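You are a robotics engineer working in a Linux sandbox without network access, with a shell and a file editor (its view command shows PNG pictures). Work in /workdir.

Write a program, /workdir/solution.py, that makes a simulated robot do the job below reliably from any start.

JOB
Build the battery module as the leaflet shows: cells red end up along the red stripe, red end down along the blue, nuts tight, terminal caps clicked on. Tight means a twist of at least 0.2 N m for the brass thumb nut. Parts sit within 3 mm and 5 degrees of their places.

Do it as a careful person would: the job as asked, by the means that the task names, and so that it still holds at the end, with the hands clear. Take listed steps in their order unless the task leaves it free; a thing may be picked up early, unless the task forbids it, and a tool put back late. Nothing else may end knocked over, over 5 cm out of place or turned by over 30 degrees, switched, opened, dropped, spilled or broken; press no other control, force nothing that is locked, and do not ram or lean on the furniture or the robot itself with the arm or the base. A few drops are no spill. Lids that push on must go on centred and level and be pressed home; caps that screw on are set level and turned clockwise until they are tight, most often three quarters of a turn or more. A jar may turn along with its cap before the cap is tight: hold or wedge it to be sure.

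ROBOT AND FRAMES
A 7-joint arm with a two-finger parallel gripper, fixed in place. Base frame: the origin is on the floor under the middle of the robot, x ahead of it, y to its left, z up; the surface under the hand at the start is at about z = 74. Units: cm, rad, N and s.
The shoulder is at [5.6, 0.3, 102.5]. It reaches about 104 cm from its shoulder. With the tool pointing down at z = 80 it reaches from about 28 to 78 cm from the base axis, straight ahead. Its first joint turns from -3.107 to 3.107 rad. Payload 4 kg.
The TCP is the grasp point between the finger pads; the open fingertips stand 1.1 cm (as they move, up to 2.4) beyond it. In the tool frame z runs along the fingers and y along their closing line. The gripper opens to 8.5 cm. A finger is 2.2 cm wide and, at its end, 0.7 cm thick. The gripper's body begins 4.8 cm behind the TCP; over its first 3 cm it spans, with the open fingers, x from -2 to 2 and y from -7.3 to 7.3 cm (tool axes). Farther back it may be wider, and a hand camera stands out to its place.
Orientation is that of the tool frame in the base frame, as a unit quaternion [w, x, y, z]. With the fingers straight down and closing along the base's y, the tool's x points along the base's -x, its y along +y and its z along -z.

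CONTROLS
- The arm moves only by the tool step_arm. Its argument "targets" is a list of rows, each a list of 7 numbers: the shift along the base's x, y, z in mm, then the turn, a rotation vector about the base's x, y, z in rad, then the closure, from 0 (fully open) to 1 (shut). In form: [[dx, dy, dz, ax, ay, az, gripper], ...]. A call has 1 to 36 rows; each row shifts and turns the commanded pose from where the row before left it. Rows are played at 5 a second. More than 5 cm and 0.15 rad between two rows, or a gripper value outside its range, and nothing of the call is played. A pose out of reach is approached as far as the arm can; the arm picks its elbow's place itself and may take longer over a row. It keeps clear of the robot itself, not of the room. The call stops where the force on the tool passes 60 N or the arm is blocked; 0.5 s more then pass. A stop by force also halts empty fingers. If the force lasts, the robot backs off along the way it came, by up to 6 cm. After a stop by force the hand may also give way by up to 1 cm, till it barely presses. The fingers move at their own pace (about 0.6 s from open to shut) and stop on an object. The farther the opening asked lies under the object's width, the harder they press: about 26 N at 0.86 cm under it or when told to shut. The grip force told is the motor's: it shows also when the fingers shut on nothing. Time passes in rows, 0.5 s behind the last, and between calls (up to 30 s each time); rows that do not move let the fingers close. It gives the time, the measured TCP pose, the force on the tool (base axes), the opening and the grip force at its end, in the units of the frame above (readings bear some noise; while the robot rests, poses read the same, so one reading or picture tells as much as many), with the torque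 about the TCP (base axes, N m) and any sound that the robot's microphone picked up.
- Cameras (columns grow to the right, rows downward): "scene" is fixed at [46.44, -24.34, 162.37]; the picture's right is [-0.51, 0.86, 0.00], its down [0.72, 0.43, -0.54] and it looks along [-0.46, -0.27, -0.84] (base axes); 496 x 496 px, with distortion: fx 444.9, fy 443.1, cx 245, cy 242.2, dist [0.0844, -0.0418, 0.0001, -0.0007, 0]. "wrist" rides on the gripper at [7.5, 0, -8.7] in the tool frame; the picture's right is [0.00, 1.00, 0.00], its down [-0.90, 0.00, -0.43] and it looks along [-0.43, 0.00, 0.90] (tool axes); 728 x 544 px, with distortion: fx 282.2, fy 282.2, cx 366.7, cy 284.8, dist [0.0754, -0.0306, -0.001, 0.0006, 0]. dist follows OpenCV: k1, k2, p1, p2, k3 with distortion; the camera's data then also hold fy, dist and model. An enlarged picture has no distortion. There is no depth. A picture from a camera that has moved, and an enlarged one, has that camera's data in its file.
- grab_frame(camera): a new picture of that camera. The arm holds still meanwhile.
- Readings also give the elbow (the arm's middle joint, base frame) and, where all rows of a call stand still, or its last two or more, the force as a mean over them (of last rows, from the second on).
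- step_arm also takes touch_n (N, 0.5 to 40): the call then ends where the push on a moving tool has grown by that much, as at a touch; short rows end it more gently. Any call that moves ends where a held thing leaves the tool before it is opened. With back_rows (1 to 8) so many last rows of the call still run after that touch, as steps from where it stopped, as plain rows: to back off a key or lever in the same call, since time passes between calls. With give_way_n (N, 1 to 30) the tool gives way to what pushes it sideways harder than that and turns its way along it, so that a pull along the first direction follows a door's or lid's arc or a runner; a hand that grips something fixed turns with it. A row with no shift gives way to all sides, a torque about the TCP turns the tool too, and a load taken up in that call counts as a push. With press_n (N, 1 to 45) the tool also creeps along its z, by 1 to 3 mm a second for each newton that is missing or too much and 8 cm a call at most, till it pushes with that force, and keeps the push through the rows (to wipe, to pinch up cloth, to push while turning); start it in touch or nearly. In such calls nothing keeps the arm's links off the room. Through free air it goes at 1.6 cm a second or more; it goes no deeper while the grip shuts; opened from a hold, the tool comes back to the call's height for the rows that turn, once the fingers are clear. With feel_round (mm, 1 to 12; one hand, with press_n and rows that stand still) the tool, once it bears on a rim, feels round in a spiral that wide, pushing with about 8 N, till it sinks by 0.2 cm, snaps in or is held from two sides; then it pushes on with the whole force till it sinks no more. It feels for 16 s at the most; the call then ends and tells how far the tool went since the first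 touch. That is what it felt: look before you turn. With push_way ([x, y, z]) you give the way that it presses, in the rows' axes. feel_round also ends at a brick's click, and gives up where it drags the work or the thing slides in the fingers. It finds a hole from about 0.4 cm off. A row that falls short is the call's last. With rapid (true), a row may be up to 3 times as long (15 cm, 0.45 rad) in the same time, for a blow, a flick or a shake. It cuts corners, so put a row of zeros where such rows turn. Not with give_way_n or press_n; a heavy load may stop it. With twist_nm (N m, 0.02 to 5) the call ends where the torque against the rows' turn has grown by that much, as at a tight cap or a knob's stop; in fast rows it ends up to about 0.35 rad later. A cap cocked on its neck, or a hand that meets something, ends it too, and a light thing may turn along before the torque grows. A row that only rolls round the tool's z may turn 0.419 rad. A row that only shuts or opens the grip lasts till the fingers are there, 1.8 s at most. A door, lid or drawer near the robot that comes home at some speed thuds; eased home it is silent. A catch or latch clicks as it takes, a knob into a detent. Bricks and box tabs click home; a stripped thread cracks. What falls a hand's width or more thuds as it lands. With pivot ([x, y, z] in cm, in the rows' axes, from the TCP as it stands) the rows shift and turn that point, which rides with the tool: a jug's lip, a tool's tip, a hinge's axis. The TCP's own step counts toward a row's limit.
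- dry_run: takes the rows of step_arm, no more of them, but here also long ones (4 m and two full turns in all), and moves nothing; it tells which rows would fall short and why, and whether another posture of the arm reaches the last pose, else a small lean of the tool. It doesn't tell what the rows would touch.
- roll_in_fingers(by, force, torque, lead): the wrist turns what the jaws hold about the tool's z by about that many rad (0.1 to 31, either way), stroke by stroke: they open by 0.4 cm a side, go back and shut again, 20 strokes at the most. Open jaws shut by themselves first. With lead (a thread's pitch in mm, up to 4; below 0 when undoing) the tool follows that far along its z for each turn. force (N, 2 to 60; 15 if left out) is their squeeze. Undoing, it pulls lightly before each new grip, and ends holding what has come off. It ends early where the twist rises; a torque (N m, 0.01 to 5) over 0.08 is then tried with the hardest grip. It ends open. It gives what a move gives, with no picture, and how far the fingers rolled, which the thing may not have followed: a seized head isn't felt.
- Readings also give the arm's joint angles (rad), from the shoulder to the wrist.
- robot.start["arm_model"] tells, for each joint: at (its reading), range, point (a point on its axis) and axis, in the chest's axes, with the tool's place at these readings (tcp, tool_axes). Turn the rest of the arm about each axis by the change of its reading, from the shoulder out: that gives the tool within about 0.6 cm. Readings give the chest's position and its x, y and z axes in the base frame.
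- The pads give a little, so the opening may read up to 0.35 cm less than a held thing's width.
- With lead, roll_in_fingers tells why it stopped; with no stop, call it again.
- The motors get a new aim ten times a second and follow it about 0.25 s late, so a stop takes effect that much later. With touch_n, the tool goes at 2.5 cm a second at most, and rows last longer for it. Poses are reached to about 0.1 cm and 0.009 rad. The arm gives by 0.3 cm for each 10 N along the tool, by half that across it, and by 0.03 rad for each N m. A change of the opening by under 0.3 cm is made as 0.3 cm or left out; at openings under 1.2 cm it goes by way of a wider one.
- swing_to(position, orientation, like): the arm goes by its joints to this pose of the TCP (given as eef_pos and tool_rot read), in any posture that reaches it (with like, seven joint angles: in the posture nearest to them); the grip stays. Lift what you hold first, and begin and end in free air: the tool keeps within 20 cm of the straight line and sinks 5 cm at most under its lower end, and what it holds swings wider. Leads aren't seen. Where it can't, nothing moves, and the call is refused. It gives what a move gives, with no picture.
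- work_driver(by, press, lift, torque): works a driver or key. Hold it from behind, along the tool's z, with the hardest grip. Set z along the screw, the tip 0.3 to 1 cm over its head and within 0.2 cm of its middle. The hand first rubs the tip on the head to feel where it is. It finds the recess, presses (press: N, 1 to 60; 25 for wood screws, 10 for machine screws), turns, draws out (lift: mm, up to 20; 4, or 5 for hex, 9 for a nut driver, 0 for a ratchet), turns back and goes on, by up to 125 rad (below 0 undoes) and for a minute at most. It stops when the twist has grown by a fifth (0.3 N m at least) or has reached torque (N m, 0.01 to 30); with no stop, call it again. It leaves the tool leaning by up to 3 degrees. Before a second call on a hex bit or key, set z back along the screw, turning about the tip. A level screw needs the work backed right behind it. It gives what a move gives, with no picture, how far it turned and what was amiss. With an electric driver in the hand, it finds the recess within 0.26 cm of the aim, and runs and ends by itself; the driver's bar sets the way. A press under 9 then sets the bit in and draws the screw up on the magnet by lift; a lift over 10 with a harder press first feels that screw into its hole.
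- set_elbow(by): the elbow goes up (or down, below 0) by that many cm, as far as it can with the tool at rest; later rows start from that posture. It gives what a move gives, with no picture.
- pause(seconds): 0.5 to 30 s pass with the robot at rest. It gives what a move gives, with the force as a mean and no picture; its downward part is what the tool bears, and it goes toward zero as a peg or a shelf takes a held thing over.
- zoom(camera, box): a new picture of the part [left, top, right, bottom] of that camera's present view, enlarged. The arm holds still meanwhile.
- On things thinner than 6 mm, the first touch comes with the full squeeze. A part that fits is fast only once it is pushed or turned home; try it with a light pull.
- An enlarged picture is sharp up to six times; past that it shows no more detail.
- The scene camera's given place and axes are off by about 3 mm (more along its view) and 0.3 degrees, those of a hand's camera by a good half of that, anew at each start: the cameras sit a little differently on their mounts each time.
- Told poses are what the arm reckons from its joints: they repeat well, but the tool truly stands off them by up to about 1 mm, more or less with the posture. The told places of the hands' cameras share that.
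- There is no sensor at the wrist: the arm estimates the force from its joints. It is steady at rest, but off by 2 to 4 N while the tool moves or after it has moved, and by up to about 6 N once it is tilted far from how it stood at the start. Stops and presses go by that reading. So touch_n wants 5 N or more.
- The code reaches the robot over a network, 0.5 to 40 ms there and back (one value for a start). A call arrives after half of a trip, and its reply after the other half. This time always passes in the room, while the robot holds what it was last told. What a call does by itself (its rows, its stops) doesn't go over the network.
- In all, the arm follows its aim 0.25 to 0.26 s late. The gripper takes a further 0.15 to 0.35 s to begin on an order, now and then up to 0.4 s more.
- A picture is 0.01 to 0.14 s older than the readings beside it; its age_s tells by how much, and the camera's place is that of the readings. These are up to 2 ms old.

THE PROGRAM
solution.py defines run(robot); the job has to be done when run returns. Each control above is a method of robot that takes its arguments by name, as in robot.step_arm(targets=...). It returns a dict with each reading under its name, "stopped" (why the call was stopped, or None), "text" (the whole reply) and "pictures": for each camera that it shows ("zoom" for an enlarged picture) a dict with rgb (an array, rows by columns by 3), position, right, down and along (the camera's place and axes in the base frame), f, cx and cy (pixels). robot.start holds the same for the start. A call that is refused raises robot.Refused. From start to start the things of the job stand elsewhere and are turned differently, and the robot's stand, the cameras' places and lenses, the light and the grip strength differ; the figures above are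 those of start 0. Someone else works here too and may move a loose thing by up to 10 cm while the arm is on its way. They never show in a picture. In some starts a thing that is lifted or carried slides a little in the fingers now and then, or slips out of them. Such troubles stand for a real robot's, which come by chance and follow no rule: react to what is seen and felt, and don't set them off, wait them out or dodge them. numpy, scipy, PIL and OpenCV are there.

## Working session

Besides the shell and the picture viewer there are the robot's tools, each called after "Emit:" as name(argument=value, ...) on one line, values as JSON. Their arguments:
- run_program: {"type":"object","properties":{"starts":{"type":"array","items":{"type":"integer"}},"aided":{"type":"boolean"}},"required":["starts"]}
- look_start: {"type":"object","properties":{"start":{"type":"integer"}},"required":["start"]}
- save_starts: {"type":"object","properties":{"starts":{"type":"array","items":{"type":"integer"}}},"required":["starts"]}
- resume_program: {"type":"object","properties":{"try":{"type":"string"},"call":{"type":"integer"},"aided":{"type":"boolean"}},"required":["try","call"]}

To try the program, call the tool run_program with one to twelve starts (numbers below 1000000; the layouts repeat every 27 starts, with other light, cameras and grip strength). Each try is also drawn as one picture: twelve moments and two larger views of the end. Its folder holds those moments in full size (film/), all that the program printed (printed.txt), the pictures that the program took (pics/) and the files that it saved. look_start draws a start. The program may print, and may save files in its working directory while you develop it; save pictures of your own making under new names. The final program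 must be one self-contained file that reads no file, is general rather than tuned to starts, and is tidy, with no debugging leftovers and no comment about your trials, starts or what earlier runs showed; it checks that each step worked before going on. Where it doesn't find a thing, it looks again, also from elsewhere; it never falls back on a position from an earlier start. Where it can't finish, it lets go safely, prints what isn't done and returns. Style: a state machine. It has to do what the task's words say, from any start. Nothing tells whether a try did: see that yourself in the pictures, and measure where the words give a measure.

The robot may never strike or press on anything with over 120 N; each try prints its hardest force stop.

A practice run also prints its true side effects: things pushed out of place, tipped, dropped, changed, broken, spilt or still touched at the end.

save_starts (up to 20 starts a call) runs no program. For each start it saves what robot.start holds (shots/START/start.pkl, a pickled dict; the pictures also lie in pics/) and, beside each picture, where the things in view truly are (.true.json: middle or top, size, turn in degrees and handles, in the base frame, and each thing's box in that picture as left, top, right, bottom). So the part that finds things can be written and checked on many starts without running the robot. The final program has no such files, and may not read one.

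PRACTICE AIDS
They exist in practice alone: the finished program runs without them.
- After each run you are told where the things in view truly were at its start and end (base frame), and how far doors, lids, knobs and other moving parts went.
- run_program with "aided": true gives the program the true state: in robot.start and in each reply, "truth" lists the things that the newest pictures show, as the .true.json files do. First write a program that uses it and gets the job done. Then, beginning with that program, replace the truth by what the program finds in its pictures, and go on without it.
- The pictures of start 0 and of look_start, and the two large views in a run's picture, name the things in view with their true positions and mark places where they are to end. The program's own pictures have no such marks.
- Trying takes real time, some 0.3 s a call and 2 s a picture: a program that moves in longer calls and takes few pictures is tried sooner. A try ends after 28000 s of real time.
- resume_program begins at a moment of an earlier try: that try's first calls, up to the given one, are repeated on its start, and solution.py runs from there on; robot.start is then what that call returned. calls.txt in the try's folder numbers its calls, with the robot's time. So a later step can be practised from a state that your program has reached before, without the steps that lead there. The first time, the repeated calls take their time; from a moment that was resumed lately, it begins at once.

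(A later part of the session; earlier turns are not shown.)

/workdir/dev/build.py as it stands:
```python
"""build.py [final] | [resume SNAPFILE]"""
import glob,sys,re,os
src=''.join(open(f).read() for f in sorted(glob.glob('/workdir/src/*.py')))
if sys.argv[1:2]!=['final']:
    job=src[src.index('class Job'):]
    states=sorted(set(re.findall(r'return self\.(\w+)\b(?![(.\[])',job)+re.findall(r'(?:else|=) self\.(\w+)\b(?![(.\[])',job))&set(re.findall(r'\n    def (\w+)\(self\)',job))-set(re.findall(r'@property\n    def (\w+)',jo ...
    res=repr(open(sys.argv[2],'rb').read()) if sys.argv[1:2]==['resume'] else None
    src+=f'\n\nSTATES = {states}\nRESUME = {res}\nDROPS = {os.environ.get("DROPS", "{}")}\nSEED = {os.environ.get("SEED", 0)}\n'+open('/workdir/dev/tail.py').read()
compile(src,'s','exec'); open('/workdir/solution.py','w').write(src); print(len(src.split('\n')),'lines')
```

```bash
cd /workdir && cat src/60_plan.py
```

```text
# ---------------------------------------------------------------- grips

@dataclass(frozen=True)
class Hold:
    """How an upright part is taken."""
    centre: tuple           # the point of the part that comes between the pads
    lowest: float           # how far down the fingertips may go, from the part's underside
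    width: float
    is_round: bool
    lift: float = 3.5       # how far it has to rise straight up


HOLDS = {
    'base': Hold((0, 0, 2.6), 1.5, 6.2, False, 0.5),
    'cooler': Hold((0, 0, 1.6), 0.6, 1.6, False),
    'cell': Hold((0, 0, 5.8), 4.95, 1.8, True, 7.2),
    'frame': Hold((0, 0, 2.2), 1.25, 1.7, True),
    'bar': Hold((2.6, 0, 1.1), 0.5, 1.2, True),
    'clamp': Hold((0, 0, 0.45), 0.1, 5.4, False),
    'nut': Hold((0, 0, 0.9), 0.25, 2.6, True),
    'red cap': Hold((0, 0, 0.9), 0.25, 1.5, True),
    'black cap': Hold((0, 0, 0.9), 0.25, 1.5, True),
}


@dataclass(frozen=True)
class Handle:
    """Two opposite sides of a part that the pads can take, however it lies."""
    low: tuple              # corners of the area of contact, drawn midway between the two sides
    high: tuple
    width: float
    across: tuple = ()      # the closing direction; without one, any at right angles to the part's z
    floor: float = -99.0    # height on the part that the fingertips have to stay above
    fall: float = 0.0       # how far they may stand beyond the side on which the part is to be set down

    def points(self, pitch):
        counts = np.maximum(np.ceil(np.subtract(self.high, self.low) / pitch), 1)
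        return self.low + lattice(*((np.arange(n) + 0.5) / n for n in counts)) * np.subtract(self.high, self.low)

    def closings(self, down):
        """The closing directions that are about level when gravity points this way."""
        angles = np.arctan2(down[1], down[0]) + YAWS
        round_about = np.c_[np.cos(angles), np.sin(angles), 0 * angles]
        ways = np.outer((1, -1), self.across) if self.across else round_about
        return ways[np.abs(ways @ down) < 0.65]


HANDLES = {
    'cooler': (Handle((-4.8, 0, 0.1), (4.8, 0, 2.5), 1.6, (0, 1, 0)),
               Handle((-4.8, -0.6, 1.3), (4.8, 0.6, 1.3), 2.6, (0, 0, 1))),
    'cell': (Handle((0, 0, 0), (0, 0, CELL_LENGTH), 1.8),
             Handle((-0.3, -0.3, 3.25), (0.3, 0.3, 3.25), CELL_LENGTH, (0, 0, 1))),
    'frame': (Handle((0, 0, 1.1), (0, 0, 3.1), 1.7, floor=1.0), Handle((-8, 0, 0), (8, 0, 0.9), 6.0, (0, 1, 0))),
    'bar': (Handle((2.6, 0, 0.4), (2.6, 0, 1.5), 1.2, floor=0.35),
            Handle((-5, 0, 0), (5, 0, 0.3), 1.55, (0, 1, 0), fall=0.4)),
    'clamp': (Handle((-8, 0, 0), (8, 0, 0.8), 5.4, (0, 1, 0)),),
    'nut': (Handle((0, 0, 0.5), (0, 0, 1.3), 2.6, fall=0.3),
            Handle((-0.6, -0.6, 0.7), (0.6, 0.6, 0.7), 1.4, (0, 0, 1))),
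    **dict.fromkeys(('red cap', 'black cap'), (Handle((0, 0, 0), (0, 0, 1.35), 1.5, fall=0.4),
                                               Handle((-0.4, -0.4, 0.75), (0.4, 0.4, 0.75), 1.5, (0, 0, 1), fall=0.2))),
}
YAWS = np.arange(24) * np.pi / 12
TILTS = np.radians([0, 18, -18, 35, -35, 45, -45, 55, -55])
ROUND_SIDE = None
WRIST_SKIN = (palm_solids() + wrist_solids()).skin(1.6)
WRIST_CORNERS = np.vstack((palm_solids() + wrist_solids()).hulls())


@dataclass
class Grip:
    tool: np.ndarray        # where the tool goes to take the part
    in_hand: np.ndarray     # the part's pose in the tool's frame once it is held
    centre: np.ndarray      # the point between the pads, in the part's frame
    side: np.ndarray        # the part's direction that is to point down when it is let go
    width: float
    lift: float
    cost: float
    spare: float = 0.0      # how much wider than that the part is before the fingers turn it straight
    opening: float = 0.0
    way: np.ndarray = field(default_factory=UP.copy)    # the hand comes from this direction and leaves in it


@functools.lru_cache(maxsize=None)
def hand_skin(opening):
    return finger_solids(opening).skin(0.45), np.vstack([knuckle_solids(opening).skin(1.1), WRIST_SKIN])


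def upright_grips(thing, tilts=(0, 0.1, -0.1, 0.2, -0.2, 0.33, -0.33, 0.47, 0.6)):
    """Grips from above on a standing part, leaning more or less."""
    hold = HOLDS[thing.name]
    flip = RED_END_DOWN if thing.name == 'cell' and thing.pose[2, 2] < 0 else UPRIGHT
    centre = np.array(hold.centre, float)

    def tool(yaw, tilt, roll):
        axes = pointing_down(yaw, tilt, roll)
        tip_height = hold.lowest + 1.1 * abs(np.sin(tilt)) + (hold.width / 2 + 0.3) * abs(np.sin(roll))
        beyond = (centre[2] - tip_height) / -axes[2, 2]
        return flip @ pose(centre + axes[:, 2] * (beyond - tip_depth(hold.width)), axes)

    rolls = [0] if hold.is_round else [roll for roll in np.arange(-3, 4) / 10 if abs(roll) * hold.width < 0.7]
    return [Grip(thing.pose @ tool(yaw, tilt, roll), inverse(tool(yaw, tilt, 0)), carry(flip, centre), -flip[:3, 2],
                 hold.width, hold.lift, 4 * abs(tilt) + 0.3 * (tilt < 0) + 12 * abs(roll))
            for tilt in tilts for roll in rolls for yaw in (YAWS if hold.is_round else (0, np.pi))]


def attitudes(name, upright=True):
    """Groups of the sides with which a part can be set down: first the right one, then one new grip from it, then two.

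    A flat part that lies upside down is leant on its end, to fall the right way.
    """
    if name == 'cooler':
        return [-UP], [(1, 0, 0), (-1, 0, 0)], [(0, 1, 0), (0, -1, 0), UP]
    if KINDS[name].span:
        return [-UP], [(0.966, 0, -0.259), (-0.966, 0, -0.259)], [UP]
    return ([-UP], [ROUND_SIDE], [UP])[::1 if upright else -1]


def facing(sides, direction):
    """Of these sides of a part, the one that lies nearest to a direction."""
    return max((unit(direction * (1, 1, 0) if side is ROUND_SIDE else side) for side in sides), key=direction.dot)


def fingertip_places(handle, axes, floors):
    """Places for the fingertips on a handle, drawn back behind each floor (a normal and a distance along it)."""
    tips = handle.points(1.4)
    offsets = lattice((-0.6, 0, 0.6), 0, (0.4, 1.0)) if len(tips) < 3 else [UP]
    tips = (tips[:, None] + offsets @ axes.T).reshape(-1, 3)
    for normal, limit in floors * 6:
        corner = np.abs(normal @ axes[:, :2]) @ (1.1, handle.width / 2 + 0.5)
        back = normal - (normal @ axes[:, 1]) * axes[:, 1]
        tips -= np.outer(np.maximum(tips @ normal + corner + 0.16 - limit, 0), back / max(back @ back, 0.1))
    return tips


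def pinches(thing, sides):
    """Grips on a part in any attitude with which it can be set down on one of these sides."""
    shape, down, grips = thing.kind.shape, -thing.pose[2, :3], []
    for handle in HANDLES[thing.name]:
        contact = handle.points(0.1)
        for y, tilt in itertools.product(handle.closings(down), TILTS):
            z = turn(y * tilt) @ unit(down - (down @ y) * y)
            axes, side = np.column_stack([np.cross(y, z), y, z]), facing(sides, z)
            if side @ z < 0.55 or abs(side @ y) > 0.3:
                continue
            underside = (shape.skin @ side).max()
            floors = [(side, underside + handle.fall), (-UP, -handle.floor), (down, (shape.skin @ down).max())]
            leaning = 1.5 * (angle_between(z, down) ** 2 + angle_between(z, side) ** 2) + 5 * abs(y @ down)
            for tip in fingertip_places(handle, axes, floors):
                tool = pose(tip - z * tip_depth(handle.width), axes)
                beside, _, ahead = ((contact - tip) @ axes).T
                inside = np.minimum(1.1 - np.abs(beside), np.minimum(-ahead, 2.5 + ahead))
                touched = contact[inside > 0]
                if len(touched) < 4 or (carry(tool, WRIST_CORNERS) @ side).max() > underside - 0.4:
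                    continue
                fall = max(0.0, tip @ side + 1.1 * abs(side @ axes[:, 0]) - underside)
                looseness = 0.5 / min(np.ptp(touched, axis=0).max(), 2.0) + 0.3 / inside.max()
                lever = distance(touched.mean(0), thing.kind.middle)
                grips.append(Grip(thing.pose @ tool, inverse(tool), touched.mean(0), side, handle.width,
                                  max(HOLDS[thing.name].lift, 5.0), leaning + looseness + 2 * fall + 0.12 * lever))
    return grips


def last_resorts(thing):
    """Grips that set a part down as it lies. Those on a round part may be skew: the fingers then turn it straight."""
    grips = pinches(thing, [-levelled(thing.kind, thing.pose)[2, :3]])
    for grip, angle in itertools.product(grips, [0.0] if thing.kind.span else (0.0, 0.35, -0.35, 0.7, -0.7)):
        pivot = pose(carry(thing.pose, grip.centre))
        tool = pivot @ at(yaw=angle) @ inverse(pivot) @ grip.tool
        beside, across, _ = carry(inverse(tool), thing.skin).T
        spare = np.ptp(across[np.abs(beside) < 1.3]) - grip.width if angle else 0.0
        yield replace(grip, tool=tool, spare=max(spare, 0.0), cost=grip.cost + 3 * abs(angle))


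# ---------------------------------------------------------------- plans

RAKE_OPENING = 6.0
RAKE_GAP = 0.5              # between the fingers and the plate as they come down behind it


@dataclass
class Plan:
    thing: Thing
    grip: Grip
    goal: np.ndarray        # where the part is to go: in the base's frame if it is mounted
    mounts: bool
    cost: float


def supposing(thing, T, test):
    """The outcome of a test with the thing imagined set down at another pose."""
    present = thing.pose, thing.askew
    thing.pose, thing.askew = T, False
    try:
        return test()
    finally:
        thing.pose, thing.askew = present


def hand_room(tool, opening, solids, own=Solids()):
    """Least gap between the hand and the table or the solids. Its upper part wants more, also from its own load."""
    fingers, upper = (carry(tool, points) for points in hand_skin(round(opening, 1)))
    if fingers[:, 2].min() < TABLE + 0.05:
        return -1.0
    return min(solids.gap(fingers, 2.0).min(), (solids + own).gap(upper, 2.4).min() - 0.4,
               upper[:, 2].min() - TABLE - 0.2)


def crowding(room):
    return np.inf if room < 0.08 else 0.5 / (room + 0.15)


def way_out(thing, grip, others):
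    """Cost and direction of the better way to an askew part and back: from above, or along the fingers."""
    options = []
    for way, penalty in ((UP, 0.0), (-grip.tool[:3, 2], 0.3)):
        shifts = np.outer((0.8, 1.6, 3.0, 5.0), way)
        room = min(hand_room(shifted(grip.tool, shift), grip.opening, others) for shift in shifts)
        clash = max(0.0, -others.gap(thing.skin + shifts[:, None]).min())
        options.append((crowding(room) + 6 * clash + penalty, way))
    return min(options, key=lambda option: option[0])


class Planner:
    def __init__(self, world, arm):
        self.world, self.arm = world, arm
        self.shunned = []           # tool poses at which the present step has gone wrong
        self.visited = []           # places from which the camera has looked closely in this step
        self.track = Solids()       # the room that is kept free for sliding the base

    def overhang(self, tool):
        return self.world.ground.overhang(carry(tool, WRIST_CORNERS))

    def effort(self, tool, rise):
        """Cost of coming down to a tool pose from so far above."""
        failures = sum(distance(T[:2, 3], tool[:2, 3]) < 1.5 and lean_between(T, tool) < 0.15 for T in self.shunned)
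        return max(strain(tool), strain(shifted(tool, UP * rise))) + 0.7 * failures + self.overhang(tool)

    # ---- taking and mounting

    def usable(self, thing, grips):
        """The grips that the arm can take without touching anything else, with their costs; the likeliest first."""
        others = self.world.solids(but=[thing])
        for grip in grips:
            grip.cost += self.effort(grip.tool, grip.lift)
        for grip in sorted((grip for grip in grips if np.isfinite(grip.cost)), key=lambda grip: grip.cost):
            options = []
            for play, penalty in ((1.4, 0.0), (0.7, 0.5)):
                opening = grip.width + grip.spare + play
                tool = shifted(grip.tool, grip.tool[:3, 2] * min(0.0, tip_depth(grip.width) - tip_depth(opening)))
                options.append((crowding(hand_room(tool, opening, others, thing.solids)) + penalty, opening))
                if options[0][0] < 0.8:
                    break
            cost, grip.opening = min(options)
            if thing.askew and np.isfinite(cost):
                detour, grip.way = way_out(thing, grip, others)
                cost += detour
            if np.isfinite(cost):
                hidden = others.crossed(carry(thing.pose, thing.kind.shape.edges[::6, :3]), carry(grip.tool, CAMERA))
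                yield grip, grip.cost + cost + 2.0 * hidden.mean() ** 2

    def ease(self, thing, grips):
        """Cost of the likeliest of these grips; infinite if none can be taken."""
        return next((cost for _, cost in self.usable(thing, grips)), np.inf)

    def mount(self, thing, step):
        """The best grip and seat for mounting a part that stands the right way up, or None."""
        base = self.world.one('base')
        others = self.world.solids(but=[thing])
        costs, best = {}, None
        for grip, cost in self.usable(thing, upright_grips(thing)):
            if best and grip.cost + 0.4 > best.cost:
                break
            cost += 0.1 * lean_between(grip.tool, self.arm.pose)
            for seat in step.seats(thing):
                tool = base.pose @ seat @ inverse(grip.in_hand)
                key = np.round(tool, 2).tobytes()
                if key not in costs:
                    costs[key] = (self.effort(tool, SAFE_HEIGHT - 0.7 - step.place[2])
                                  + step.preference(inverse(base.pose) @ tool))
                    if np.isfinite(costs[key]):
                        costs[key] += crowding(hand_room(tool, grip.width + 0.5, others))
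                total = cost + costs[key]
                if np.isfinite(total) and (best is None or total < best.cost):
                    best = Plan(thing, grip, seat, True, total)
        return best

    # ---- setting down

    def free_spots(self, thing, others):
        """Places on the bare table, well within reach, with room round them; the best first."""
        ground = self.world.ground
        spots, room = ground.bare_spots(thing.solids)
        if not len(spots):
            return
        room = np.minimum(room, others.gap(spots + 0.2 * UP, 14.0))
        merit = (np.minimum(room, thing.kind.radius + 10) + 0.3 * np.minimum(ground.margin(spots), 18)
                 - 0.1 * np.linalg.norm(spots - thing.middle, axis=1))
        reach = np.linalg.norm(spots[:, :2] - SHOULDER[:2], axis=1)
        merit[(room < min(thing.kind.radius, 4.0) + 2.5) | (reach < 36) | (reach > 64)] = -np.inf
        while np.isfinite(merit.max()):
            spot = spots[np.argmax(merit)]
            merit[np.linalg.norm(spots - spot, axis=1) < 5] = -np.inf
            yield spot

    def placings(self, thing, grip):
        """Poses in which a part that is held with this grip can be let go on the table, with their costs."""
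        others, skin = self.world.solids(but=[thing]) + self.track, thing.kind.shape.skin
        level = turn(shortest_turn(grip.in_hand[:3, :3] @ grip.side, UP)) @ grip.in_hand[:3, :3]
        tips = carry(inverse(grip.in_hand), hand_skin(round(grip.width, 1))[0])
        height = max((skin @ grip.side).max(), (tips @ grip.side).max() + 0.1)
        for spot in itertools.islice(self.free_spots(thing, others), 14):
            options = []
            for yaw in bearing_of(spot) + YAWS:
                axes = pointing_down(yaw) @ level
                part = pose(spot + UP * height - axes @ skin.mean(0) * (1, 1, 0), axes)
                tool = part @ inverse(grip.in_hand)
                if self.overhang(tool) < 1:
                    options.append((self.effort(tool, 8) + 0.15 * lean_between(tool, grip.tool), tool, part))
            clear = ((part, effort) for effort, tool, part in sorted(options, key=lambda option: option[0])
                     if effort < 3 and others.gap(carry(part, skin)).min() > 1.5
                     and hand_room(tool, grip.width + 1.0, others) > 0.3)
            yield from itertools.islice(clear, 0, 12, 3)

    def relocate(self, thing, grips, follow_up=lambda: 0.0):
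        """A plan that takes a part with one of these grips and sets it down elsewhere, or None.

        follow_up gives the cost of going on with the part from the place that it is imagined at.
        """
        options = [(grip, cost + 0.1 * lean_between(grip.tool, self.arm.pose))
                   for grip, cost in itertools.islice(self.usable(thing, grips), 12)]
        for grip, cost in sorted(options, key=lambda option: option[1])[:3]:
            plans = (Plan(thing, grip, goal, False, cost + effort + 5 + supposing(thing, goal, follow_up))
                     for goal, effort in itertools.islice(self.placings(thing, grip), 16))
            plans = list(itertools.islice((plan for plan in plans if np.isfinite(plan.cost)), 5))
            if plans:
                return min(plans, key=lambda plan: plan.cost)
        return None

    def righting(self, thing, upright, follow_up=lambda: 0.0):
        """A plan that sets a part down the right way up, else as few grips away from that as it can, or None."""
        for sides in attitudes(thing.name, upright):
            plan = self.relocate(thing, pinches(thing, sides), follow_up)
            if plan:
                return plan

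            def follow_up(better=sides):
                return self.ease(thing, pinches(thing, better))
        return self.relocate(thing, list(last_resorts(thing))) if thing.askew else None

    def setting_aside(self, held, grip, upright):
        """A plan that sets the held part down in the best attitude that its grip allows, or None."""
        along = grip.in_hand[2, :3]
        for side in [facing(sides, along) for sides in attitudes(held.name, upright)] + [along]:
            if side @ along > 0.5:
                for goal, effort in self.placings(held, replace(grip, side=side)):
                    return Plan(held, replace(grip, side=side), goal, False, effort)
        return None

    # ---- bringing things within reach

    def raking(self, plate):
        """Tool poses that hook the fingertips behind a far plate and draw it within reach, or None."""
        away = unit(plate.pose[:3, 1] * (1, 1, 0)) * np.sign(plate.pose[:3, 1] @ outward(plate.middle))
        rack = self.world.one('rack')
        others, obstacles = self.world.solids(but=[plate]), self.world.solids(but=[plate, rack])
        draws = []
        for draw in np.arange(1.0, 12.0):
            nearer = shifted(plate.pose, -away * draw)
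            falls_off = rack and plate.pose[2, 3] > TABLE + 0.6 and (rack.middle - nearer[:3, 3]) @ away > 6
            if falls_off or obstacles.gap(carry(nearer, border(17.6, 5.4, 0.6, 0.6)[0])).min() < 0.5:
                break
            ease = supposing(plate, nearer, lambda: self.ease(plate, upright_grips(plate)))
            draws.append((max(ease, 1.2), draw if np.isfinite(ease) else -draw))
        for tilt in np.arange(0.3, 1.15, 0.05) if draws else ():
            axes = pointing_down(np.arctan2(away[1], away[0]), tilt)
            corner = plate.pose[:3, 3] + away * (2.7 + 0.65 * np.tan(tilt) + RAKE_GAP) + UP * 0.15
            hook = pose(corner - axes @ (-1.1, 0, tip_depth(RAKE_OPENING)), axes)
            if max(strain(hook), strain(shifted(hook, UP * 4))) < 0.6 and hand_room(hook, RAKE_OPENING, others) > 0.1:
                return hook, shifted(hook, -away * (abs(min(draws)[1]) + RAKE_GAP))
        return None

    def site_ok(self, T):
        """Whether all steps can be done on a base that stands there."""
        posts = carry(T, [(POST_X, 0, 0), (-POST_X, 0, 0)])
        sockets = carry(T, [(x, y, 0) for x, y in SOCKETS])
        if max(map(reach_of, posts)) > 69.6 or max(map(reach_of, sockets)) > 68.4 or reach_of(T[:3, 3]) < 40:
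            return False
        swept = np.vstack([circle(*post[:2], TABLE + 19.5, 10.7, 24) for post in posts])
        return all(leaflet.solids.gap(swept).min() > 1.0 for leaflet in self.world.all('leaflet'))

    def new_site(self, base):
        """Grip and goal for sliding the base to where it can be worked on, and the parts in its way; or None.

        It is too heavy to be lifted at arm's length.
        """
        world, away = self.world, outward(base.middle)
        stands = sum((thing.solids for thing in world.things if thing.name in ('tray', 'rack')), Solids())
        loose = [thing for thing in world.things if thing.name in HANDLES and stands.gap(thing.skin).min() > 0.5]
        fixed, rim = world.solids(but=[base] + loose), border(19.6, 10.0, (0.15, 1.2), 0.6)[0]
        moves = sorted(itertools.product(np.arange(-12, 30), np.arange(-30, 31), np.arange(-10, 11) * 0.15),
                       key=lambda move: np.hypot(move[0], move[1]) + 9 * abs(move[2]))
        goals = (shifted(base.pose @ at(yaw=spin), aside * np.cross(UP, away) - inward * away)
                 for inward, aside, spin in moves)
        goals = (goal for goal in goals if self.site_ok(shifted(goal, 0.6 * outward(goal[:3, 3])))
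                 and world.ground.margin(carry(goal, rim)).min() > 5 and fixed.gap(carry(goal, rim)).min() > 1.6)
        grips = [grip for grip, _ in self.usable(base, upright_grips(base, tilts=(0, 0.1, -0.1, 0.2, 0.3)))]
        options = []
        for rank, goal in enumerate(itertools.islice(goals, 600)):
            way = line(base.pose, goal, 1.0)
            grip = next((grip for grip in grips[:6]
                         if all(np.isfinite(strain(T @ inverse(grip.in_hand), STRETCH + 1)) for T in way)), None)
            if grip and fixed.gap(np.vstack([carry(T, rim) for T in way]), 1.0).min() > 0.5:
                track = Solids(np.array(way) @ base.kind.shape.solids.poses[0], [(9.8, 5.0, 0.6)] * len(way), [0] * len(way))
                track.halves[-1] += 1.0
                blockers = [thing for thing in loose if track.gap(thing.skin).min() < 0.5]
                options.append((len(blockers) + rank / 600, grip, goal, track, blockers))
                if not blockers:
                    break
        return min(options, key=lambda option: option[0])[1:] if options else None

    # ---- moving and looking

    def vantage(self, points, but=()):
        """The tool pose from which the camera sees these points best, and otherwise than before."""
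        middle, blockers, solids = points.mean(0), self.world.solids(but), self.world.solids()
        back = 7.0 + 1.2 * np.linalg.norm(points - middle, axis=1).max()
        options = []
        for yaw, tilt, more in itertools.product(bearing_of(middle) + YAWS[::2], (-0.2, 0.25, 0.6, 0.9), (0, 5, 12)):
            axes = pointing_down(yaw, tilt)
            tool = within_reach(pose(middle - axes @ (3, 0, back + more), axes))
            sight = middle - carry(tool, CAMERA)
            alike = sum(max(0.0, 1 - angle_between(sight, middle - eye)) for eye in self.visited
                        if distance(middle, eye) < 2 * np.linalg.norm(sight))
            options.append((self.effort(tool, 0) + 0.06 * np.linalg.norm(sight) + 1.5 * alike + 0.4 * abs(tilt - 0.4)
                            + 3 * max(0.0, angle_between(sight, axes @ (-0.3, 0, 1)) - 0.3)
                            + 0.1 * lean_between(tool, self.arm.pose)
                            + 3 * blockers.crossed(points, middle - sight).mean(), tool))
        for cost, tool in sorted(options, key=lambda option: option[0]):
            if np.isfinite(cost) and hand_room(tool, FULL_OPENING, solids) > 1.5:
                self.visited.append(carry(tool, CAMERA))
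                return tool
        raise Setback('there is no place to look from')

    def way(self, start, goal, opening, load):
        """Poses that lead from start to goal above the things on the table; load is held, in the tool's frame."""
        others = self.world.solids(but=[self.world.held])
        points = np.vstack([*hand_skin(round(opening, 1)), load])[::2]

        def room(poses):
            return others.gap(np.vstack([carry(T, points) for T in poses]), 1.5).min()

        def raised(T, height, inward):
            T = shifted(T, UP * max(0.0, TABLE + height - carry(T, points)[:, 2].min()))
            return within_reach(shifted(T, -inward * outward(T[:3, 3])))

        wanted = min(0.8, room([start]), room([goal])) - 0.1
        short = distance(start[:3, 3], goal[:3, 3]) < 6 and lean_between(start, goal) < 0.45
        detours = [(0, 0)] * int(short) + [(8.3, 0), (SAFE_HEIGHT, 0), (SAFE_HEIGHT, 8), (15, 8), (15, 16), (28, 20)]
        options = []
        for height, inward in detours:
            corners = [start, raised(start, height, 0), raised(start, height, inward),
                       raised(goal, height, inward), raised(goal, height, 0), goal]
            legs = [sweep(a, b) for a, b in zip(corners, corners[1:]) if np.abs(a - b).max() > 1e-3]
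            poses = sum(legs, []) or [goal]
            options.append((room([T for a, b in zip([start] + poses, poses) for T in line(a, b, 1.5)]), poses))
            if options[-1][0] >= wanted:
                return poses
        return max(options, key=lambda option: option[0])[1]
```

```bash
cd /workdir && python dev/build.py && (time python dev/mock.py 2 2>&1 | tail -8) 2>&1 | tail -12; nproc
```

```text
2823 lines
[401] The module is built.
2 calls 401 sim 475 cpu 39

real	0m39.198s
user	0m42.866s
sys	0m0.724s
2
```

```bash
cd /workdir && DROPS="{'cell':0.05,'cooling':0.1,'upper':0.12,'copper':0.12,'nickel':0.12,'clamp':0.12,'first nut':0.15,'second nut':0.15,'red cap':0.15,'black cap':0.15}" SEED=1 python dev/build.py && cp -r src out/src_018 && ls runs | tail -20
```

```text
2823 lines
012_start3
012_start7
012_start9
013_start1
013_start11
013_start12
013_start13
013_start27
013_start29
013_start30
013_start34
013_start4
013_start5
013_start6
013_start8
017_start12
017_start13
017_start29
017_start34
018_start13
```

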